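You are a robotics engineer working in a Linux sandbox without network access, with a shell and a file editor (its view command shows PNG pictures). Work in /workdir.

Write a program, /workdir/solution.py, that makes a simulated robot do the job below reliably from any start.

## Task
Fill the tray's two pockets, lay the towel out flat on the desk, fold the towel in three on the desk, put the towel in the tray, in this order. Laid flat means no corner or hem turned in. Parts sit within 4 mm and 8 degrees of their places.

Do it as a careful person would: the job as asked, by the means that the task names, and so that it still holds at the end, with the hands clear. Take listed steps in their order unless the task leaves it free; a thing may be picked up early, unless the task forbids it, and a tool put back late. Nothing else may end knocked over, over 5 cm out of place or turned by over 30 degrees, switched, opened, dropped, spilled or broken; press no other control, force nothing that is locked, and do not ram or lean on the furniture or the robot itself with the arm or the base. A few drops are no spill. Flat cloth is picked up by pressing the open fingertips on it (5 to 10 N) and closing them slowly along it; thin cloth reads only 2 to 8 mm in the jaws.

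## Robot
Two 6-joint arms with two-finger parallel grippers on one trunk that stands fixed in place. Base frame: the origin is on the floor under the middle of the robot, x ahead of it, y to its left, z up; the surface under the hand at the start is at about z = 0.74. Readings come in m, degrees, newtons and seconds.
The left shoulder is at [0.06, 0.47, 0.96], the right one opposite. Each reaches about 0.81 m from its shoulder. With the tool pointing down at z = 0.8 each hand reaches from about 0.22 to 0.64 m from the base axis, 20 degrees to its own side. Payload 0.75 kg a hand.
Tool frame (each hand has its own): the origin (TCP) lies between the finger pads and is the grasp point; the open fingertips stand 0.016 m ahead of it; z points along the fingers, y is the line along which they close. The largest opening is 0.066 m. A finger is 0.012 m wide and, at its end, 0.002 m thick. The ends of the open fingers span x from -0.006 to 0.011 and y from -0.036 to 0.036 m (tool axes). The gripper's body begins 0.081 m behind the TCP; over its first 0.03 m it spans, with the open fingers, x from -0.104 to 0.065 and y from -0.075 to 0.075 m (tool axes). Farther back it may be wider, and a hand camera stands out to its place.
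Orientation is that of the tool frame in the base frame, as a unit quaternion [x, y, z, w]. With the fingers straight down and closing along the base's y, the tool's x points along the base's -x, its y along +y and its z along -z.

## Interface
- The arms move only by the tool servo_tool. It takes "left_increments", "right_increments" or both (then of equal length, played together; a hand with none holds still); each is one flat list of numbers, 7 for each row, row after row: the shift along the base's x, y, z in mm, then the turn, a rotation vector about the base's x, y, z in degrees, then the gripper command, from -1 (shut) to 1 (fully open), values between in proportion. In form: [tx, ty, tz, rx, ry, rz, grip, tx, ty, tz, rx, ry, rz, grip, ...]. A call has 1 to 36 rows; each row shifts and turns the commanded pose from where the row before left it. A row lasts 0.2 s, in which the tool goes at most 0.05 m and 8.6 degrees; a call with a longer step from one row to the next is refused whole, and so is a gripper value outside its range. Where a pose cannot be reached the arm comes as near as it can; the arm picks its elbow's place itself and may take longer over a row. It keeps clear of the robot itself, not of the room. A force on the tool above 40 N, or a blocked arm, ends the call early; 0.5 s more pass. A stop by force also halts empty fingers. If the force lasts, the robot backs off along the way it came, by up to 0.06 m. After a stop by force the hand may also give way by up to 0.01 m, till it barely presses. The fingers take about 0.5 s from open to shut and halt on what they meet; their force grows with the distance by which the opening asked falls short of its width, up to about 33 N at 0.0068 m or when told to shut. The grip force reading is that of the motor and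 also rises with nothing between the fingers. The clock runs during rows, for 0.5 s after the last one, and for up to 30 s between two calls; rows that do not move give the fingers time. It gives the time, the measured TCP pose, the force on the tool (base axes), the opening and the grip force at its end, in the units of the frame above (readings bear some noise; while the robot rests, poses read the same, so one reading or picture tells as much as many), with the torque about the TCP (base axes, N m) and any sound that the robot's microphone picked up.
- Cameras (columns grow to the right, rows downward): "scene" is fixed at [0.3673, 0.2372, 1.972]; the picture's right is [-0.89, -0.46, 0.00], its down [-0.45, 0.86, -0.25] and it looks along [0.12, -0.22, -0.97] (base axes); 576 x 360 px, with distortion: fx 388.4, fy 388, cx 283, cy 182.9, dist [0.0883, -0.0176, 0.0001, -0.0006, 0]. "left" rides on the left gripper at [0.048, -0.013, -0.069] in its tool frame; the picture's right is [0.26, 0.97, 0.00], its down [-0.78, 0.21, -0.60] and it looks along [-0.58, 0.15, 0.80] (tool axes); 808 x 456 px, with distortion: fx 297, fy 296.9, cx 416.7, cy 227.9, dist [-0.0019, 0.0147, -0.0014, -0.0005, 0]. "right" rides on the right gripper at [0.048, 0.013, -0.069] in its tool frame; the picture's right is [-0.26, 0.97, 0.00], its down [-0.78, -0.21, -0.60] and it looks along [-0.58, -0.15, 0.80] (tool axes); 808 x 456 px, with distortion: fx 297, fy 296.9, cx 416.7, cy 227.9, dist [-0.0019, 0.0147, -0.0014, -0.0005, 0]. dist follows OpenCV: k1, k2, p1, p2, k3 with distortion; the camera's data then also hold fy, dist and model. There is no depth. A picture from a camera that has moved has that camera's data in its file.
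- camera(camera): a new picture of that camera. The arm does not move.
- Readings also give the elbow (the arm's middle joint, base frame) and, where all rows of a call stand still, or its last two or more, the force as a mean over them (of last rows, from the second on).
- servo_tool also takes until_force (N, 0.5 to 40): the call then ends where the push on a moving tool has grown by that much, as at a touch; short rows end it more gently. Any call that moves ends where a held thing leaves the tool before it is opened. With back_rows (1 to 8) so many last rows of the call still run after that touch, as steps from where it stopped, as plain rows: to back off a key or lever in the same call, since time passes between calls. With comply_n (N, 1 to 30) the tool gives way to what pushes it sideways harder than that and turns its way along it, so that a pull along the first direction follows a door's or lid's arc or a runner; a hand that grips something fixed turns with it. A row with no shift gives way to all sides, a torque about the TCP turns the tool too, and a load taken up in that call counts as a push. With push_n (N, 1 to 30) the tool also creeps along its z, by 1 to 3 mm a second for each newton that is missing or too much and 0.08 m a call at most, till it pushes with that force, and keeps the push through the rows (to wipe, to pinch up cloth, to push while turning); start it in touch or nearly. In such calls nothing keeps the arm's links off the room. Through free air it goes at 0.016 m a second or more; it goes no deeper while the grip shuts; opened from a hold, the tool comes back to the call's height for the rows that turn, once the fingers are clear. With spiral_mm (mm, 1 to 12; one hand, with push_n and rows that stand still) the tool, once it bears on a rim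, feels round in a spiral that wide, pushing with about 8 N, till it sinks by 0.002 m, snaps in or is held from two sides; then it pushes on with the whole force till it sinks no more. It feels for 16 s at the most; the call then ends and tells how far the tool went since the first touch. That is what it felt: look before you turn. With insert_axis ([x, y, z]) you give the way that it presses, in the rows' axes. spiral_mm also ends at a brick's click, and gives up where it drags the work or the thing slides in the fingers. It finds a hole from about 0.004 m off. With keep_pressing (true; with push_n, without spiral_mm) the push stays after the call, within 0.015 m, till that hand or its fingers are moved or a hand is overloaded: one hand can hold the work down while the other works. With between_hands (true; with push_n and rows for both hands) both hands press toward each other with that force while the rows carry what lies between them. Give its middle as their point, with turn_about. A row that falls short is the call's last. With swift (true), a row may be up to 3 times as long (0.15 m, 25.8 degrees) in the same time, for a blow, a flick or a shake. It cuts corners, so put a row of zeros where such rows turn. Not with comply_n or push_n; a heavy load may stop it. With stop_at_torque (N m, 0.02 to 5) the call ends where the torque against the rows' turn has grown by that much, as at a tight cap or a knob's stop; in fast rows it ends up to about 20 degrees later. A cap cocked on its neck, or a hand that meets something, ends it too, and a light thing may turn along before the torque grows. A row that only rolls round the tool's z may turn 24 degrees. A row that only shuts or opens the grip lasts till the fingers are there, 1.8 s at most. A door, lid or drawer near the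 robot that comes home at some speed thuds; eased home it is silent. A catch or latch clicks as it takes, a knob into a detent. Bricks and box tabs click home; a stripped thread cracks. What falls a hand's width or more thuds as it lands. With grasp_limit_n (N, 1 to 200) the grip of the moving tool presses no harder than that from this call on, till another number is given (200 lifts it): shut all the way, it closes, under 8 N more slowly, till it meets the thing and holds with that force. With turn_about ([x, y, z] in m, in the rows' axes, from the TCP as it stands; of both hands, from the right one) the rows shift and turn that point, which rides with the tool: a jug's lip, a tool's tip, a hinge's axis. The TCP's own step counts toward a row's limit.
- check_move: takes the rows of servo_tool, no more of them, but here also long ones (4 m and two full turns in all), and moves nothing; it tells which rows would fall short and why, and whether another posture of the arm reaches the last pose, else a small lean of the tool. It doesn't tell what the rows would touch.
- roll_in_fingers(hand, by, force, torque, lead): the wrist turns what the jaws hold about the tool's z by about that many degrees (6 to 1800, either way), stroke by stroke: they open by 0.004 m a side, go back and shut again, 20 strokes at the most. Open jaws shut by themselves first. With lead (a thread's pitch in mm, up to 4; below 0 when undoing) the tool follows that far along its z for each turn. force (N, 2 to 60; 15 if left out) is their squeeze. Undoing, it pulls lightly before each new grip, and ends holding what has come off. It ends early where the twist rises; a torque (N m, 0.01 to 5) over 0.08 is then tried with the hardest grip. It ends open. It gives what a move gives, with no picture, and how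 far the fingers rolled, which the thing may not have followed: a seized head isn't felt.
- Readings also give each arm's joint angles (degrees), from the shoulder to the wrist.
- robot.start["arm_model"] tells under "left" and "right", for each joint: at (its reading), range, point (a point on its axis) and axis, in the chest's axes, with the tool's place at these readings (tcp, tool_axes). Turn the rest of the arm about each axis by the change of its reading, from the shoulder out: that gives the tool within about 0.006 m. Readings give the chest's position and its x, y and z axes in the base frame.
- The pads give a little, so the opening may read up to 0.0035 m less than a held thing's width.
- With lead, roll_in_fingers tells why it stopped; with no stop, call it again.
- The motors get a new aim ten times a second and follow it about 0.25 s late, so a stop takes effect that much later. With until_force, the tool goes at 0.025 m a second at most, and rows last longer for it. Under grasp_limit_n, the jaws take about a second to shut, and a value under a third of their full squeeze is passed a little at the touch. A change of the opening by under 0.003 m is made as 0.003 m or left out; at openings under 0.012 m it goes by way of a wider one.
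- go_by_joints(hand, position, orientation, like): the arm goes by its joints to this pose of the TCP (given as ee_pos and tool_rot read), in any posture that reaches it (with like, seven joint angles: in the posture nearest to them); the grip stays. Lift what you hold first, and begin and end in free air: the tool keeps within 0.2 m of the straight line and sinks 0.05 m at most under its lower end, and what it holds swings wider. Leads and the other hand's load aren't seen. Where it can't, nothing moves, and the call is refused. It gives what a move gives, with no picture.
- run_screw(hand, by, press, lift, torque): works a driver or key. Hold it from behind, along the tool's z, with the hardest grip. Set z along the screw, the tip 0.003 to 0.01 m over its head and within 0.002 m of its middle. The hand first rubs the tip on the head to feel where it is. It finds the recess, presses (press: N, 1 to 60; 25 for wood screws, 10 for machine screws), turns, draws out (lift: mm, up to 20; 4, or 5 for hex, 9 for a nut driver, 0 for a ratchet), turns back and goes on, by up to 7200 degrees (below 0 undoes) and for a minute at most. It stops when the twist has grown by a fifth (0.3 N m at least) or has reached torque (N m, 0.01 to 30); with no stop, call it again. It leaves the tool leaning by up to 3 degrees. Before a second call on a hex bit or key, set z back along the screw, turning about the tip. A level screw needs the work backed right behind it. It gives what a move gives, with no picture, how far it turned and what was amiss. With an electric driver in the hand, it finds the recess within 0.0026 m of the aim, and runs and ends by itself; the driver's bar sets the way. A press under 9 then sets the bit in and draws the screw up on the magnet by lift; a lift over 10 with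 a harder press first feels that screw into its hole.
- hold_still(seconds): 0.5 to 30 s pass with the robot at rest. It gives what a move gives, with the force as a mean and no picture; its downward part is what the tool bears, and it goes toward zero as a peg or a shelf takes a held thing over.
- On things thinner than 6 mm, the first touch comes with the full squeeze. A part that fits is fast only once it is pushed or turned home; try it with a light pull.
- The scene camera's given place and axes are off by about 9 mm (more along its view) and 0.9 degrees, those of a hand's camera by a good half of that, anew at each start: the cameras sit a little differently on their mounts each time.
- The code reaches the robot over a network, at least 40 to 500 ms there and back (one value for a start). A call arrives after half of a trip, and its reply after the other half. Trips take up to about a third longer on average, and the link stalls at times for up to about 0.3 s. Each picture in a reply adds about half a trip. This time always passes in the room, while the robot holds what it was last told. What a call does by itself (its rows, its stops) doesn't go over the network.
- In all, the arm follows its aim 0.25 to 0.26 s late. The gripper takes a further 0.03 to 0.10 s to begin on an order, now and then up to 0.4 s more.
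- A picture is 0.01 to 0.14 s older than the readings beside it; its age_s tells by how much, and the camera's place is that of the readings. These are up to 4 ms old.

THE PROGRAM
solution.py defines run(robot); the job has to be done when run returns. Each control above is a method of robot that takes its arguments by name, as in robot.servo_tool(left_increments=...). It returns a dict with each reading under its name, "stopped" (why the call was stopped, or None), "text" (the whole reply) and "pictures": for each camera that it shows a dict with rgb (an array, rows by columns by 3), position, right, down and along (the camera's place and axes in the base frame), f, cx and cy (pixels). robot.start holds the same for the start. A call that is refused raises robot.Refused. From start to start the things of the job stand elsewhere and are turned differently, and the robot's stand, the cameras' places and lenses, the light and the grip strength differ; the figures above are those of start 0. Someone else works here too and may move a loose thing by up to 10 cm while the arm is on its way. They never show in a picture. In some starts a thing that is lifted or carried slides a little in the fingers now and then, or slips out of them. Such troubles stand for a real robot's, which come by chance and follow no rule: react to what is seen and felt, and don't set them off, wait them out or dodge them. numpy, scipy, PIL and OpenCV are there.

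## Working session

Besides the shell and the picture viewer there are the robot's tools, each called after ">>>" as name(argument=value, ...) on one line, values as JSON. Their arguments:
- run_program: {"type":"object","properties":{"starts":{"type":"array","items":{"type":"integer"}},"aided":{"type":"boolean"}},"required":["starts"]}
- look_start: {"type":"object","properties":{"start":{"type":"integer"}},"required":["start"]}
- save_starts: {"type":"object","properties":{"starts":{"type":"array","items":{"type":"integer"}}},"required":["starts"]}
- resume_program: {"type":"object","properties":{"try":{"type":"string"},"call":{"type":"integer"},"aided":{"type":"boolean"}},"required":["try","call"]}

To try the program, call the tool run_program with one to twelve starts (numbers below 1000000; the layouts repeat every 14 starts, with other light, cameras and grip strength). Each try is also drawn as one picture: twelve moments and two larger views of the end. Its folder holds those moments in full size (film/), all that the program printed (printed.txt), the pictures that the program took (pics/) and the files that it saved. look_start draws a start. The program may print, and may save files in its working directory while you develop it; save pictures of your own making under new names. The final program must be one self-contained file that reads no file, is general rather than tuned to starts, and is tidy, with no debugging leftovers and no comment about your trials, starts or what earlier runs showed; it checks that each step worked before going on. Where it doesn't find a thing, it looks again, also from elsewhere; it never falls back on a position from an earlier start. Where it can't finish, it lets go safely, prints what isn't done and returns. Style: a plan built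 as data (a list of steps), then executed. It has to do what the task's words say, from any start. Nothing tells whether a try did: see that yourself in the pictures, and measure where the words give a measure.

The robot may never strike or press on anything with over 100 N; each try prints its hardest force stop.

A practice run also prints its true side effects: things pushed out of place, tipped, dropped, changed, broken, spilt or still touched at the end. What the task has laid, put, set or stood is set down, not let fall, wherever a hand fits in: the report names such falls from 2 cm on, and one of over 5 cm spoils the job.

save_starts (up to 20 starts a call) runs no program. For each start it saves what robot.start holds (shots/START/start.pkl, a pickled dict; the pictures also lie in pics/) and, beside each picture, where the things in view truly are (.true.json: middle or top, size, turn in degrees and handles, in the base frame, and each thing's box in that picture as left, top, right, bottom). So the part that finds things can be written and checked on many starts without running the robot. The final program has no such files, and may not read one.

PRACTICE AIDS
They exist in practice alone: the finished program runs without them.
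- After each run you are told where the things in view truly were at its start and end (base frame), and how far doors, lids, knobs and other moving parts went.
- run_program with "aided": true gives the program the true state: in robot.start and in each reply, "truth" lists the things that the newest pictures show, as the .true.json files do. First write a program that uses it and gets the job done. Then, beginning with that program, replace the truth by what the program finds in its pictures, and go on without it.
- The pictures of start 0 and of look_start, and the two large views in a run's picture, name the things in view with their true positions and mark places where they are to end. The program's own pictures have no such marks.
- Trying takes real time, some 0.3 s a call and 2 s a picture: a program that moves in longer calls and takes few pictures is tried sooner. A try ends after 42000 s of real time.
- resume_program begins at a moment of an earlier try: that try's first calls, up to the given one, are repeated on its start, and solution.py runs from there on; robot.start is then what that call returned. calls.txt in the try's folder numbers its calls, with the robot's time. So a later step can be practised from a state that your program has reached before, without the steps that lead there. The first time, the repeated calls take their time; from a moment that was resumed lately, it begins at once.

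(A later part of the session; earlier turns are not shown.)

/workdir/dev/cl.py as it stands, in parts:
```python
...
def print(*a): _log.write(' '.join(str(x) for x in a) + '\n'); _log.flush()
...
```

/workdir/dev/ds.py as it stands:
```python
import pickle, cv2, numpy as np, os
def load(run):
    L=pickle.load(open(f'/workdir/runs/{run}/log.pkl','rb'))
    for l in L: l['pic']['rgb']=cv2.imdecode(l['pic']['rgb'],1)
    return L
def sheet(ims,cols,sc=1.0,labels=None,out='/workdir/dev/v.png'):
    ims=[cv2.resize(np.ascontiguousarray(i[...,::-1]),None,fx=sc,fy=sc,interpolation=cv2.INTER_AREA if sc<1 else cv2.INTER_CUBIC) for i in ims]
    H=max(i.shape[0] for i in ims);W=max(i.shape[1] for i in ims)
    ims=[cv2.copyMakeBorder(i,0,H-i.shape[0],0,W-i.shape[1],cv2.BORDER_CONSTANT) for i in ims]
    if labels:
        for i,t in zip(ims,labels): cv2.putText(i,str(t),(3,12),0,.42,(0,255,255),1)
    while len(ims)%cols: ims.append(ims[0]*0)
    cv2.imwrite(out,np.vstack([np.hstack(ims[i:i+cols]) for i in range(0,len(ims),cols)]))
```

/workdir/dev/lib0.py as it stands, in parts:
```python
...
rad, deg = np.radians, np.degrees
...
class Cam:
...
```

View /workdir/dev/v.png

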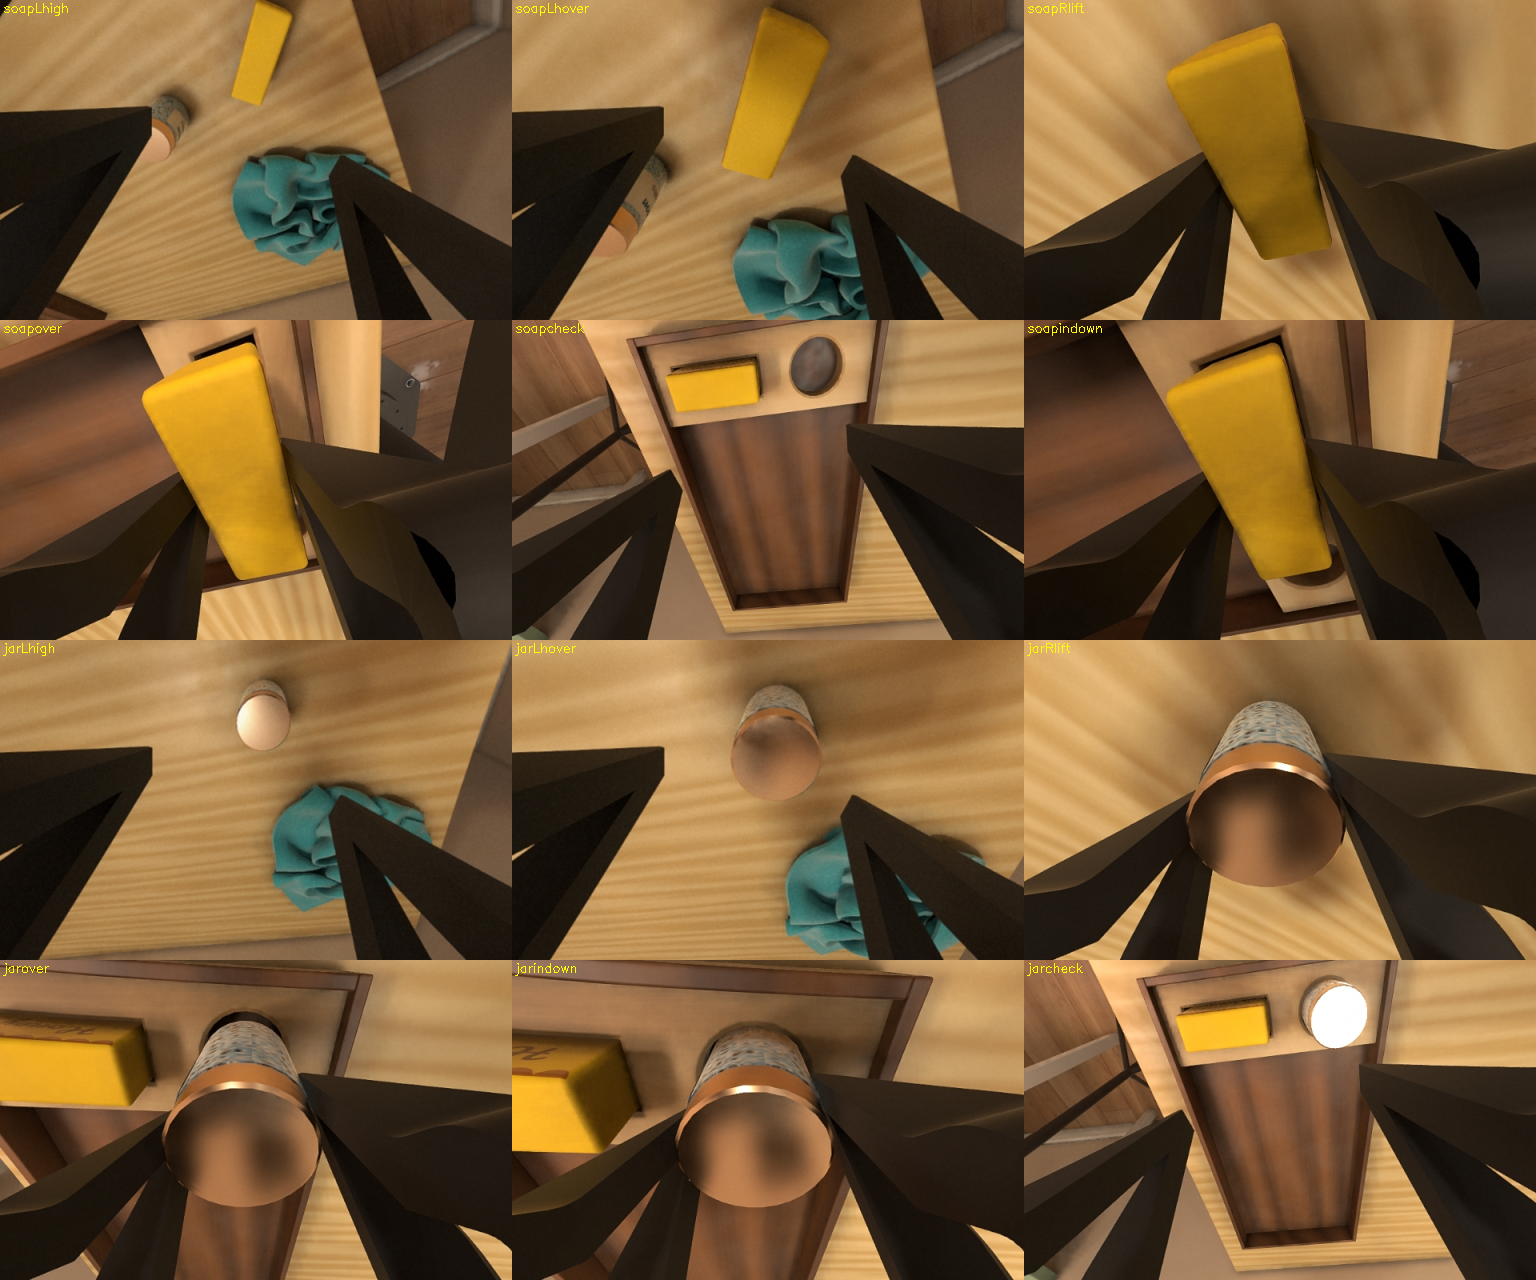

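```bash
mkdir -p /workdir/dev/src && cd /workdir/dev/src && python - <<'EOF'
import sys; sys.path.insert(0,'/workdir/dev')
from ds import *; from lib0 import *
L=load('009_start30'); l=L[3]; print({k:v for k,v in l['pic'].items() if k!='rgb'}); print(l['r'].keys())
for run in ('009_start30','009_start20','009_start21'):
  L=load(run)
  for l in L[1:7]:
    h=l['h'];p=np.array(l['r'][h+'_ee_pos']);R=Rot.from_quat(l['r'][h+'_tool_rot']).as_matrix();c=Cam(l['pic'])
    print(h,(R.T@(c.p-p)).round(4),deg(Rot.from_matrix(R.T@c.R).as_rotvec()).round(2))
EOF
```

```text
{'position': array([0.269 , 0.2947, 1.1299]), 'right': array([-0.0849,  0.994 ,  0.0677]), 'down': array([0.9254, 0.0534, 0.3752]), 'along': array([ 0.3693,  0.0945, -0.9245]), 'f': 297.0, 'cx': 416.7, 'cy': 227.9, 'fy': 296.9, 'dist': array([-0.0019,  0.0147, -0.0014, -0.0005,  0.    ]), 'model': 'radial', 'age_s': 0.02}
dict_keys(['stopped', 'time', 'left_ee_pos', 'left_tool_rot', 'left_ft_force', 'left_wrist_torque', 'left_gripper_width', 'left_gripper_force', 'left_joint angles', 'left_elbow', 'right_ee_pos', 'right_tool_rot', 'right_ft_force', 'right_wrist_torque', 'right_gripper_width', 'right_gripper_force', 'right_joint angles', 'right_elbow', "left joints allow a turn about the tool's z of", "right joints allow a turn about the tool's z of", 'chest position', 'chest axes'])
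left [ 0.0482 -0.0125 -0.07  ] [-31.06 -24.07  72.44]
right [ 0.0482  0.0118 -0.07  ] [-25.41 -33.06 100.74]
left [ 0.0482 -0.0136 -0.0701] [-31.16 -24.07  72.38]
right [ 0.0473  0.0119 -0.0694] [-25.89 -33.39 100.51]
left [ 0.0483 -0.013  -0.0704] [-31.04 -23.91  72.28]
right [ 0.0474  0.0125 -0.0693] [-25.75 -33.41 100.69]
left [ 0.0488 -0.0124 -0.0698] [-31.16 -23.88  72.53]
right [ 0.0484  0.0119 -0.0695] [-25.81 -33.3  100.66]
left [ 0.0482 -0.0124 -0.0701] [-31.24 -23.99  72.46]
right [ 0.0471  0.0127 -0.0692] [-25.76 -33.54 100.42]
left [ 0.0478 -0.0124 -0.0703] [-31.12 -24.01  72.28]
right [ 0.0476  0.012  -0.0695] [-25.8  -33.45 100.75]
left [ 0.0481 -0.012  -0.0702] [-30.96 -23.87  72.64]
right [ 0.0485  0.0122 -0.0693] [-25.62 -33.26 100.56]
left [ 0.0478 -0.0122 -0.0699] [-31.05 -23.92  72.45]
right [ 0.0468  0.0124 -0.0695] [-25.86 -33.4  100.61]
left [ 0.0472 -0.0131 -0.0706] [-31.08 -23.84  72.29]
right [ 0.0474  0.0129 -0.0696] [-25.71 -33.33 100.86]
```

```bash
cd /workdir; ls dev dev/src runs | head -120
```

```text
dev:
cl.py
ds.py
e1.py
e2.py
e3.py
e4.py
e5.py
e6.py
fit.py
fit1.pkl
fit2.pkl
fit3.py
fit4.py
fitv.py
fr.py
gm.py
lg.py
lib0.py
m_left_a.png
m_left_b.png
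m_right_a.png
m_right_b.png
m_scene_a.png
m_scene_b.png
mock.py
mont.py
ov.py
pm.py
runmock.py
src
v.png

dev/src:

runs:
002_start0
003_start1
004_start1
004_start2
004_start3
004_start4
005_start1
005_start12
005_start3
005_start8
006_start1
006_start2
006_start3
006_start4
006_start6
006_start7
006_start8
006_start9
007_start1
007_start2
007_start3
007_start4
007_start6
007_start7
007_start8
007_start9
008_start1
008_start2
008_start3
008_start4
008_start6
008_start7
008_start8
008_start9
009_start20
009_start21
009_start22
009_start23
009_start24
009_start25
009_start26
009_start27
009_start28
009_start29
009_start30
009_start31
```

```bash
cd /workdir; cat dev/lib0.py dev/cl.py
```

```text
import numpy as np, cv2, json, pickle
from scipy.spatial.transform import Rotation as Rot
np.set_printoptions(precision=4, suppress=True, linewidth=170)
HANDS = ('left', 'right')
SIGN = {'left': -1.0, 'right': 1.0}
SH = {'left': np.array([0.06, 0.47, 0.96]), 'right': np.array([0.06, -0.47, 0.96])}
L1, L2, L3 = float(np.hypot(0.0596, 0.3)), 0.3, 0.1997
A1 = float(np.arctan2(0.0596, 0.3))
def Rx(a): return Rot.from_rotvec([a, 0, 0]).as_matrix()
def Ry(a): return Rot.from_rotvec([0, a, 0]).as_matrix()
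def Rz(a): return Rot.from_rotvec([0, 0, a]).as_matrix()
rad, deg = np.radians, np.degrees
def unit(v):
    v = np.asarray(v, float); return v / np.linalg.norm(v)
def fk(h, q):
    s = SIGN[h]; q = rad(np.asarray(q, float))
    if len(q) == 7: q = q[[0, 1, 3, 4, 5, 6]]
    R = Rz(s*q[0]) @ Ry(q[1]); e = SH[h] + R @ [0.0596, 0, 0.3]
    R = R @ Ry(q[2]); w = e + R @ [0, 0, L2]
    R = R @ Rz(s*q[3]) @ Ry(q[4]) @ Rz(s*q[5])
    return w + R[:, 2]*L3, R
def ik(h, p, R):
    s = SIGN[h]; w = np.asarray(p) - L3*R[:, 2] - SH[h]
    d = np.linalg.norm(w)
    if d > 0.598: return None
    az = np.arctan2(w[1], w[0]); r = np.hypot(w[0], w[1])
    bend = np.arccos(np.clip((d*d - L1*L1 - L2*L2)/(2*L1*L2), -1, 1))
    up = np.arctan2(r, w[2]) - np.arctan2(L2*np.sin(bend), L1 + L2*np.cos(bend))
    q2, q3 = up - A1, bend + A1
    M = (Rz(az) @ Ry(q2 + q3)).T @ R
    q5 = np.arccos(np.clip(M[2, 2], -1, 1)); q4 = np.arctan2(M[1, 2], M[0, 2]); q6 = np.arctan2(M[2, 1], -M[2, 0])
    if abs(q4) > np.pi/2: q4, q5, q6 = q4 - np.pi*np.sign(q4), -q5, (q6 + 2*np.pi) % (2*np.pi) - np.pi
    return deg([s*az, q2, q3, s*q4, q5, s*q6])
DOWN = np.diag([-1.0, 1, -1])
def down(yaw=0.0, tilt=0.0, toward=None):
    R = Rz(rad(yaw)) @ DOWN
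    if tilt:
        a = rad(yaw if toward is None else toward)
        R = Rot.from_rotvec(rad(tilt)*np.array([np.sin(a), -np.cos(a), 0])).as_matrix() @ R
    return R
def azim(h, p): return deg(np.arctan2(p[1]-SH[h][1], p[0]-SH[h][0]))
def need_tilt(h, p, lim=0.57):
    for t in range(0, 90, 1):
        R = down(0, t, azim(h, p))
        if np.linalg.norm(np.asarray(p) - L3*R[:, 2] - SH[h]) < lim: return t
    return 90
class Cam:
    def __init__(s, d):
        s.rgb = d['rgb']; s.p = np.array(d['position'], float)
        R = np.stack([d['right'], d['down'], d['along']], 1); s.R = Rot.from_matrix(R).as_matrix()
        s.K = np.array([[d['f'], 0, d['cx']], [0, d.get('fy', d['f']), d['cy']], [0, 0, 1.0]]); s.dist = np.array(d.get('dist', [0]*5), float)
    def proj(s, P):
        P = (np.asarray(P, float).reshape(-1, 3) - s.p) @ s.R
        return cv2.projectPoints(P, np.zeros(3), np.zeros(3), s.K, s.dist)[0].reshape(-1, 2)
    def rays(s, uv):
        n = cv2.undistortPoints(np.asarray(uv, float).reshape(-1, 1, 2), s.K, s.dist).reshape(-1, 2)
        return np.c_[n, np.ones(len(n))] @ s.R.T
    def hit(s, uv, z):
        d = s.rays(uv); return s.p + d*((z - s.p[2])/d[:, 2])[:, None]
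class Rig:
    def __init__(s, robot):
        s.robot = robot; s.r = robot.start; s.cmd = {}; s.grip = {}
        for h in HANDS:
            s.cmd[h] = s.pose(h); s.grip[h] = 1.0 if s.r[h+'_gripper_width'] > 0.02 else -1.0
        s.n = 0
    def pose(s, h):
        q = s.r[h+'_tool_rot']
        return np.array(s.r[h+'_ee_pos']), Rot.from_quat(q).as_matrix()
    def rows(s, h, way, n):
        p, R = s.cmd[h]; g = s.grip[h]; out = []
        for (p1, R1, g1), k in zip(way, n):
            p1 = p if p1 is None else np.asarray(p1, float); R1 = R if R1 is None else R1; g1 = g if g1 is None else g1
            rv = deg(Rot.from_matrix(R1 @ R.T).as_rotvec())/k
            for i in range(k): out.append([*((p1-p)*1000/k), *rv, g + (g1-g)*(i+1)/k])
            p, R, g = p1, R1, g1
        return out, (p, R), g
    def count(s, h, way, step, turn):
        p, R = s.cmd[h]; n = []
        for p1, R1, g1 in way:
            p1 = p if p1 is None else np.asarray(p1, float); R1 = R if R1 is None else R1
            n.append(int(max(1, np.ceil(np.linalg.norm(p1-p)/step - 1e-6), np.ceil(deg(Rot.from_matrix(R1 @ R.T).magnitude())/turn))))
            p, R = p1, R1
        return n
    def go(s, step=0.04, turn=8.0, n=None, **kw):
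        ways = {h: kw.pop(h) for h in HANDS if h in kw}
        ways = {h: [tuple(x) + (None,)*(3-len(x)) for x in (w if isinstance(w, list) else [w])] for h, w in ways.items()}
        cnt = np.max([s.count(h, w, step, turn) for h, w in ways.items()], 0)
        if n is not None: cnt = np.maximum(cnt, n)
        rows = {}
        for h, w in ways.items():
            rows[h], s.cmd[h], s.grip[h] = s.rows(h, w, cnt)
        tot = int(sum(cnt))
        for i in range(0, tot, 36):
            s.r = s.robot.servo_tool(**{h+'_increments': [float(x) for row in rows[h][i:i+36] for x in row] for h in ways}, **kw)
            if s.r['stopped']:
                print('  stopped:', s.r['stopped'])
                for h in ways: s.cmd[h] = s.pose(h)
                break
        for h in ways:
            p, R = s.pose(h)
            if np.linalg.norm(p - s.cmd[h][0]) > 0.02:
                print('  short', h, p, s.cmd[h][0], s.r['text'][s.r['text'].find('chest axes'):][70:400].replace('\n', ' | '))
                if np.linalg.norm(p - s.cmd[h][0]) > 0.04 or 'short' in s.r['text']: s.cmd[h] = (p, R)
        return s.r
    def look(s, c):
        r = s.robot.camera(camera=c); s.truth = r.get('truth'); return Cam(r['pictures'][c])
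    def say(s, tag, h):
        r = s.r; print(tag, 't', r['time'], h, r[h+'_ee_pos'], 'cmd', s.cmd[h][0], 'F', r[h+'_ft_force'], 'w', r[h+'_gripper_width'], r[h+'_gripper_force'], 'q', r[h+'_joint angles'])
def thing(truth, name):
    for t in truth:
        if t['name'] == name: return t
import os, random, traceback
_log = open('log.txt', 'w')
def print(*a): _log.write(' '.join(str(x) for x in a) + '\n'); _log.flush()
ZT = 0.758
def towel(g, tag, cam='scene'):
    g.tag = tag
    if type(g.robot).__name__ == 'Mock': return g.robot.fake(tag)
    if cam: g.look(cam)
    t = thing(g.r['truth'], 'towel') if not cam else thing(g.truth, 'towel')
    if t is None: g.look('scene'); t = thing(g.truth, 'towel')
    oc = np.array(t['own_corners'])
    print(tag, 't', g.r['time'], 'open', t['lies_open'], 'top', t['top_z'], oc.round(3).tolist(), 'sides', np.linalg.norm(oc - np.roll(oc, -1, 0), axis=1).round(3))
    return oc, np.array(t['centre'])
def air(h, p, yaw=None, lim=0.565, mint=0, toward=None):
    p = np.asarray(p, float); a = azim(h, p) if toward is None else toward
    for t in range(mint, 110):
        R = down(a if yaw is None else yaw, t, a)
        if np.linalg.norm(p - L3*R[:, 2] - SH[h]) < lim: break
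    else: print('  unreachable', h, p); R = down(a if yaw is None else yaw, 85, a)
    return p, R
def flat_pose(h, p, close, mint=0):
    p = np.asarray(p, float); best = None
    want = deg(np.arctan2(close[1], close[0])) - 90; az = azim(h, p)
    for d in range(-180, 181, 5):
        yaw = want + d; off = min(abs(d), 180 - abs(d)); rel = (yaw - az + 180) % 360 - 180
        if abs(rel) > 110: continue
        for t in range(mint, 41, 2):
            R = down(yaw, t)
            if all(np.linalg.norm(p + [0, 0, dz] - L3*R[:, 2] - SH[h]) < 0.585 for dz in (0, 0.04)):
                c = off + 0.5*t + 0.1*abs(rel)
                if best is None or c < best[0]: best = (c, R, az + rel, t)
                break
    if best is None: best = (0, down(az, 40), az, 40)
    print('   pose', h, p, 'yaw', round(best[2]), 'tilt', best[3])
    return best[1]
def tip_pose(xy, R, z):
    return np.array([xy[0], xy[1], z]) - R @ [0.0025, 0, 0.016]
def pinch(g, spec, width=1.0, shots=False, rows=6, press=0.007, shift=None, z=0.74, mint=0):
    Rs = {h: flat_pose(h, [*xy[:2], ZT], c, mint) for h, (xy, c) in spec.items()}
    P = {h: tip_pose(spec[h][0], Rs[h], z) for h in spec}
    g.go(**{h: [(P[h] + [0, 0, 0.05], Rs[h], width)] for h in spec}, step=0.05)
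    g.go(**{h: [(P[h] + [0, 0, 0.012],), (P[h] - [0, 0, 0.005],)] for h in spec}, step=0.02)
    for h in spec: g.say('  pressed', h)
    if shots:
        for h in spec: g.look(h)
    Q = {h: np.array([*g.cmd[h][0][:2], g.pose(h)[0][2] - press]) for h in spec}
    sh = {h: (shift[h] if shift else 0) for h in spec}
    g.go(**{h: [(Q[h],), (Q[h] + sh[h], None, -1), (None,), (Q[h] + sh[h] + [0, 0, 0.045],)] for h in spec}, n=[1, rows, 2, 2])
    for h in spec: g.say('  shut', h)
    if shots:
        for h in spec: g.look(h)
def perp(d): return np.array([-d[1], d[0], 0])
```

```bash
cd /workdir; cat dev/e5.py dev/e6.py
```

```text
def perp(d): return np.array([-d[1], d[0], 0])
class Fail(Exception): pass
def both(g, pts, ys, step=0.04, yaw=None, n=None, **kw):
    g.go(**{h: [air(h, [x, y, z], None if yaw is None else SIGN[h]*yaw, lim=0.582, **kw) for x, z in pts] for h, y in zip(HANDS, ys)}, step=step, n=n)
def letgo(g, hands=HANDS, to=0.2):
    g.go(**{h: [(None, None, to), (g.cmd[h][0] - 0.04*g.cmd[h][1][:, 2] + [0, 0, 0.03],)] for h in hands}, n=[3, 2])
def sweep(g, d, hands=HANDS, to=-0.2):
    d = np.array(d, float)
    g.go(**{h: [(None, None, to), (g.cmd[h][0] + 0.03*d + [0, 0, 0.003],), (g.cmd[h][0] + 0.04*d + [0, 0, 0.06],)] for h in hands}, n=[2, 3, 2])
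def view(g, tag):
    g.go(left=([0.33, 0.2, 1.03], down(-35, -12), 1), right=([0.3, -0.18, 1.03], down(35, -12), 1), step=0.05)
    g.look('left'); g.look('right'); return towel(g, tag)
def held(g, oc, hands=HANDS):
    for h in hands:
        d = np.linalg.norm(oc - g.pose(h)[0], axis=1).min(); print('   held', h, round(d, 3), g.r[h + '_gripper_width'])
        if d > 0.08: raise Fail(h + ' lost')
def edge_pinch(g, cl, cr, inward, var):
    u = unit((cl - cr)*[1, 1, 0]); v = perp(u); v = v*np.sign(v @ inward)
    if np.linalg.norm(cl - cr) < 0.22: raise Fail('corners close')
    if var == 'corner':
        spec = {'left': (cl + 0.022*unit(v - u), perp(unit(v - u))), 'right': (cr + 0.022*unit(v + u), perp(unit(v + u)))}
        pinch(g, spec, shots=True); yaw = 45 if inward[0] > 0 else -45
    else:
        depth, width, still = var
        half = 0.033*(width + 1)/2
        spec = {'left': (cl - 0.015*u + (depth - half)*v, v), 'right': (cr + 0.015*u + (depth - half)*v, v)}
        pinch(g, spec, width=width, shots=True, shift={h: v*half*still for h in HANDS}, mint=12); yaw = 90
    return np.linalg.norm(g.pose('left')[0] - g.pose('right')[0]), yaw
def run(robot):
    try: main(robot)
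    except Fail as e: print('FAIL', e)
    except Exception: print(traceback.format_exc())
def main(robot):
    g = Rig(robot)
    var = random.choice([(0.02, 0.0, 1.0), (0.035, 0.5, 1.0), (0.025, 0.5, 0.0), 'corner']); print('VAR', var)
    t = thing(robot.start['truth'], 'towel'); oc = np.array(t['own_corners']); m = np.array(t['centre'])
    x0 = thing(robot.start['truth'], 'desk')['top'][0] - 0.3
    A = oc[2]; d = unit((m - A)*[1, 1, 0])
    g.go(right=([0.3, -0.3, 1.0], down(40)), step=0.05)
    pinch(g, {'left': (A + 0.022*d, perp(d))})
    g.go(left=[air('left', p) for p in ([0.52, 0.2, 1.1], [0.42, 0.05, 1.3], [0.36, -0.08, 1.27])], step=0.05)
    g.go(left=[air('left', p) for p in ([0.36, -0.08, 1.26], [0.39, 0.02, 1.21], [0.45, 0.15, 1.11], [0.53, 0.30, 0.96])], n=[4, 1, 1, 1], step=0.05)
    g.go(right=([0.33, -0.08, 0.95], down(50, -10)), step=0.05); g.look('right'); oc, m = towel(g, 'tail')
    C = oc[0]; d = unit((m - C)*[1, 1, 0])
    pinch(g, {'right': (C + 0.015*d, perp(d))})
    xs = max(x0 + 0.08, 0.29); ys = (0.22, -0.19)
    g.go(left=air('left', [0.42, 0.24, 1.05]), right=air('right', [0.36, -0.08, 1.0]), step=0.05)
    both(g, [(xs, 1.03), (xs, 1.01)], ys, n=[1, 3]); oc, m = towel(g, 'diag'); held(g, oc)
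    both(g, [(xs + 0.08, 0.96), (xs + 0.2, 0.88), (xs + 0.3, 0.81)], ys)
    g.go(right=(None, None, 0.5), n=[2])
    g.go(right=[air('right', g.cmd['right'][0] + [-0.03, 0, 0.1]), ([0.33, -0.05, 1.0], down(40, -10), 1)], step=0.05)
    g.look('right'); oc, m = towel(g, 'laid')
    B = oc[3]; d = unit(unit((oc[2] - B)*[1, 1, 0]) + unit((oc[0] - B)*[1, 1, 0]))
    pinch(g, {'right': (B + 0.022*d, perp(d))})
    yc = 0.01; ys = (yc + 0.11, yc - 0.11)
    g.go(left=air('left', [0.5, 0.2, 1.0], mint=10), right=air('right', [0.42, 0.0, 1.0], mint=10), step=0.05)
    xs = max(x0 + 0.03, 0.24)
    both(g, [(0.38, 1.2), (xs, 1.18), (xs, 1.17)], ys, n=[1, 1, 3], step=0.05, mint=15); oc, m = towel(g, 'sheet'); held(g, oc)
    both(g, [(xs + 0.07, 1.13), (xs + 0.2, 1.02), (xs + 0.36, 0.86), (0.68, 0.78)], ys, mint=15)
    letgo(g); oc, m = view(g, 'flat1')
    near = oc[np.argsort(oc[:, 0])[:2]]; cl, cr = near[np.argsort(-near[:, 1])]
    w, yaw = edge_pinch(g, cl, cr, np.array([1., 0, 0]), var); ys = (yc + w/2, yc - w/2)
    both(g, [(0.36, 0.95), (0.55, 1.18), (0.68, 1.18), (0.68, 1.165)], ys, yaw=yaw, step=0.05, mint=15, n=[1, 1, 1, 3]); oc, m = towel(g, 'sheet2'); held(g, oc)
    both(g, [(0.62, 1.125), (0.5, 1.0), (0.35, 0.84), (max(0.275, x0 + 0.035), 0.77)], ys, yaw=yaw, mint=15)
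    g.look('left'); sweep(g, [-1, 0, 0]); oc, m = view(g, 'flat2')
    o = np.argsort(oc[:, 0]); near = oc[o[:2]]; cl, cr = near[np.argsort(-near[:, 1])]; fi = o[2:]
    Lt = oc[fi, 0].mean() - near[:, 0].mean()
    w, yaw = edge_pinch(g, cl, cr, np.array([1., 0, 0]), var); ys = (yc + w/2, yc - w/2)
    both(g, [(0.27, 0.85), (0.24, 0.93)], ys, yaw=yaw, mint=15); oc, m = towel(g, 'pulled'); held(g, oc)
    xf = oc[fi, 0].mean(); xt = xf - Lt/3 - 0.015; xc = xf - 2*Lt/3
    both(g, [(xc, 0.89), (xc + 0.07, 0.86), (xt - 0.02, 0.80), (xt, 0.775)], ys, yaw=yaw, step=0.03, mint=15)
    g.look('left'); sweep(g, [1, 0, 0]); oc, m = view(g, 'fold1')
    far = oc[fi]; cl, cr = far[np.argsort(-far[:, 1])]; xf = far[:, 0].mean()
    if var == 'corner': var = (0.025, 0.2, 0.5)
    w, yaw = edge_pinch(g, cl, cr, np.array([-1., 0, 0]), var); ym = far[:, 1].mean(); ys = (ym + w/2, ym - w/2)
    r = Lt/3 - 0.015; xc = xf - Lt/3
    both(g, [(xc + r*np.cos(a), 0.765 + 0.016*a/np.pi + 0.9*r*np.sin(a)) for a in rad([30, 60, 90, 120, 150, 180])], ys, yaw=90, mint=15)
    g.look('left'); sweep(g, [-1, 0, 0]); oc, m = view(g, 'fold2')
    e = np.array([xc - Lt/6, oc[:, 1].min() + 0.012, 0.74])
    pinch(g, {'right': (e, np.array([0, 1., 0]))}, shots=True)
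    g.go(right=[air('right', [e[0], e[1] + 0.08, 0.92], 0), air('right', [e[0], e[1] + 0.04, 1.08], 0)], left=[([0.3, 0.24, 1.0], down(-45, 10)), (None,)]); g.look('left'); towel(g, 'carry')
    T = np.array(thing(robot.start['truth'], 'tray')['top'])
    g.go(right=[air('right', [T[0] + 0.13, T[1], 1.08], 90, toward=30)], left=([0.36, -0.02, 1.0], down(-70, 10)), step=0.05)
    g.go(right=[air('right', [T[0] + a, T[1], z], 90, toward=30) for a, z in ((0.14, 1.035), (0.1, 0.99), (-0.03, 0.89), (-0.13, 0.785))], step=0.03)
    g.look('left'); letgo(g, ('right',), -0.1)
    g.go(right=([T[0] - 0.15, T[1], 1.0], down(20, -10), 1), step=0.05); g.look('right'); towel(g, 'end')
LOG = []
def shot(g, h, tag):
    r = g.robot.camera(camera=h); pic = dict(r['pictures'][h]); g.truth = r.get('truth')
    pic['rgb'] = cv2.imencode('.png', pic['rgb'])[1]
    LOG.append(dict(tag=tag, h=h, r={k: v for k, v in g.r.items() if k not in ('pictures', 'truth', 'text')}, pic=pic, truth=g.truth))
def true(g, name):
    t = thing(g.truth or [], name)
    if t is None: g.look('scene'); t = thing(g.truth, name)
    return t
def settle(g, h, p, tries=4, tol=0.0012):
    p = np.asarray(p, float)
    for i in range(tries):
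        e = p - g.pose(h)[0]; print('     settle', h, (1000*e).round(1), 'lead', (1000*(g.cmd[h][0] - p)).round(1))
        if np.linalg.norm(e) < tol: break
        g.go(**{h: (g.cmd[h][0] + 0.8*e,)}, n=[2])
def near_yaw(h, p, yaw, pref=0):
    a = azim(h, p) + pref
    return a + (yaw - a + 90) % 180 - 90
def grab(g, h, name, tag):
    t = true(g, name); c = np.array(t['centre']); top = t['foot_top_z'][1]
    yaw = near_yaw(h, c, t['yaw']) if 'soap' in name else azim(h, c)
    R = down(yaw); zt = top - (0.008 if 'soap' in name else 0.016)
    g.go(**{h: [([*c[:2], 0.93], R, 1)]}, step=0.05); shot(g, h, tag + 'high')
    g.go(**{h: [([*c[:2], top + 0.035],)]}); shot(g, h, tag + 'hover')
    t2 = true(g, name)
    if np.linalg.norm(np.array(t2['centre']) - c) > 0.004: print('MOVED', name, c, t2['centre']); return grab(g, h, name, tag)
    g.go(**{h: [([*c[:2], zt],)]}, step=0.02); settle(g, h, [*c[:2], zt]); shot(g, h, tag + 'around')
    g.go(**{h: [(None, None, -1), (None,)]}, n=[2, 3], grasp_limit_n=20); g.say(tag + 'shut', h); shot(g, h, tag + 'shut')
    print('  ', true(g, name))
    g.go(**{h: [(g.cmd[h][0] + [0, 0, 0.025],)]}, step=0.015); g.say(tag + 'lift', h); shot(g, h, tag + 'lift'); print('  ', true(g, name))
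    return yaw, zt
def lower(g, h, z, tag, name):
    g.go(**{h: [([*g.cmd[h][0][:2], z],)]}, step=0.008); g.say(tag + 'down', h); shot(g, h, tag + 'down'); print('  ', true(g, name))
def leave(g, h, w):
    g.go(**{h: [(None, None, w), (None,), (g.cmd[h][0] + [0, 0, 0.08],)]}, n=[2, 1, 3])
def run(robot):
    try: main(robot)
    except Exception: print(traceback.format_exc())
    pickle.dump(LOG, open('log.pkl', 'wb'))
def main(robot):
    g = Rig(robot); g.truth = robot.start['truth']
    PL = ([0.26, 0.48, 1.08], down(0, -12), 1); PR = ([0.26, -0.48, 1.08], down(0, -12), 1)
    g.go(left=PL, right=PR, step=0.05); shot(g, 'scene', 'survey'); shot(g, 'left', 'survey'); shot(g, 'right', 'survey')
    T = np.array(true(g, 'gift tray')['centre']); x, y = T[:2]
    L = [([0.30, 0.30, 1.05], -10, -15), ([0.33, 0.18, 0.95], 70, 0), ([0.55, 0.33, 0.95], 25, 0), ([0.38, 0.42, 0.95], -100, 0), ([0.45, 0.12, 0.97], -100, 10), ([0.36, -0.02, 0.95], -70, 18), ([0.52, 0.05, 0.88], -55, 30), ([0.3, 0.3, 1.0], -40, 0)]
    Rr = [([0.36, -0.12, 1.0], 85, 12), ([0.55, -0.12, 0.9], 20, 20), ([0.42, -0.1, 0.92], -70, 0), ([x - 0.02, y + 0.05, 0.95], -90, 0), ([x - 0.15, y, 1.02], 0, -10), ([x - 0.15, y + 0.03, 0.88], 0, 0), ([x - 0.15, y - 0.04, 0.87], 90, 0), ([x + 0.05, y - 0.05, 0.93], 140, 0)]
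    for l, r in zip(L, Rr):
        g.go(left=(l[0], down(*l[1:])), right=(r[0], down(*r[1:])), step=0.05); shot(g, 'left', 'survey'); shot(g, 'right', 'survey')
    shot(g, 'scene', 'survey2')
    for name, k, dy in (('wrapped soap', 'soap', -0.038), ('bath salts jar', 'jar', 0.048)):
        g.go(right=([0.3, -0.3, 0.97], down(40)), step=0.05)
        yaw, zt = grab(g, 'left', name, k + 'L')
        M = np.array([0.34, 0.0]); yl = -110 if k == 'soap' else -60
        g.go(left=[([*g.cmd['left'][0][:2], zt + 0.1],), ([*M, zt + 0.1], down(yl)), ([*M, zt + 0.015],)]); settle(g, 'left', [*M, zt + 0.015], 2); shot(g, 'left', k + 'Lcarry')
        lower(g, 'left', zt - 0.005, k + 'L', name); leave(g, 'left', 1); shot(g, 'left', k + 'Lleft'); print('  ', true(g, name))
        g.go(left=([0.3, 0.3, 0.97], down(-40)), step=0.05)
        yaw, zt = grab(g, 'right', name, k + 'R')
        T = np.array(true(g, 'gift tray')['centre']); Q = np.array([T[0] - 0.161, T[1] + dy]); yr = 90 if k == 'soap' else 20
        g.go(right=[([*Q + [0.03, 0.15], zt + 0.06], down(yr)), ([*Q, zt + 0.06],), ([*Q, zt + 0.04],)])
        for i in range(4):
            shot(g, 'right', k + 'over'); t = true(g, name); T = np.array(true(g, 'gift tray')['centre']); Q = np.array([T[0] - 0.161, T[1] + dy])
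            e = np.r_[Q - t['centre'][:2], 0.778 - t['foot_top_z'][0]]; print('   over', (1000*e).round(1), t['yaw'], t['tilt'])
            dyaw = (90 - t['yaw'] + 90) % 180 - 90 if k == 'soap' else 0
            if np.linalg.norm(e[:2]) < 0.0015 and abs(dyaw) < 1.5: break
            p = g.pose('right')[0] + e
            g.go(right=(g.cmd['right'][0] + e, Rz(rad(dyaw)) @ g.cmd['right'][1]), n=[2]); settle(g, 'right', p, 2)
        lower(g, 'right', g.cmd['right'][0][2] - 0.018, k + 'mid', name)
        lower(g, 'right', g.cmd['right'][0][2] - 0.02, k + 'in', name)
        leave(g, 'right', 0.35 if k == 'soap' else 0.75); shot(g, 'right', k + 'done'); print('DONE', true(g, name), true(g, 'gift tray'))
        g.go(right=([x - 0.15, y, 0.93], down(10), 1)); shot(g, 'right', k + 'check')
```

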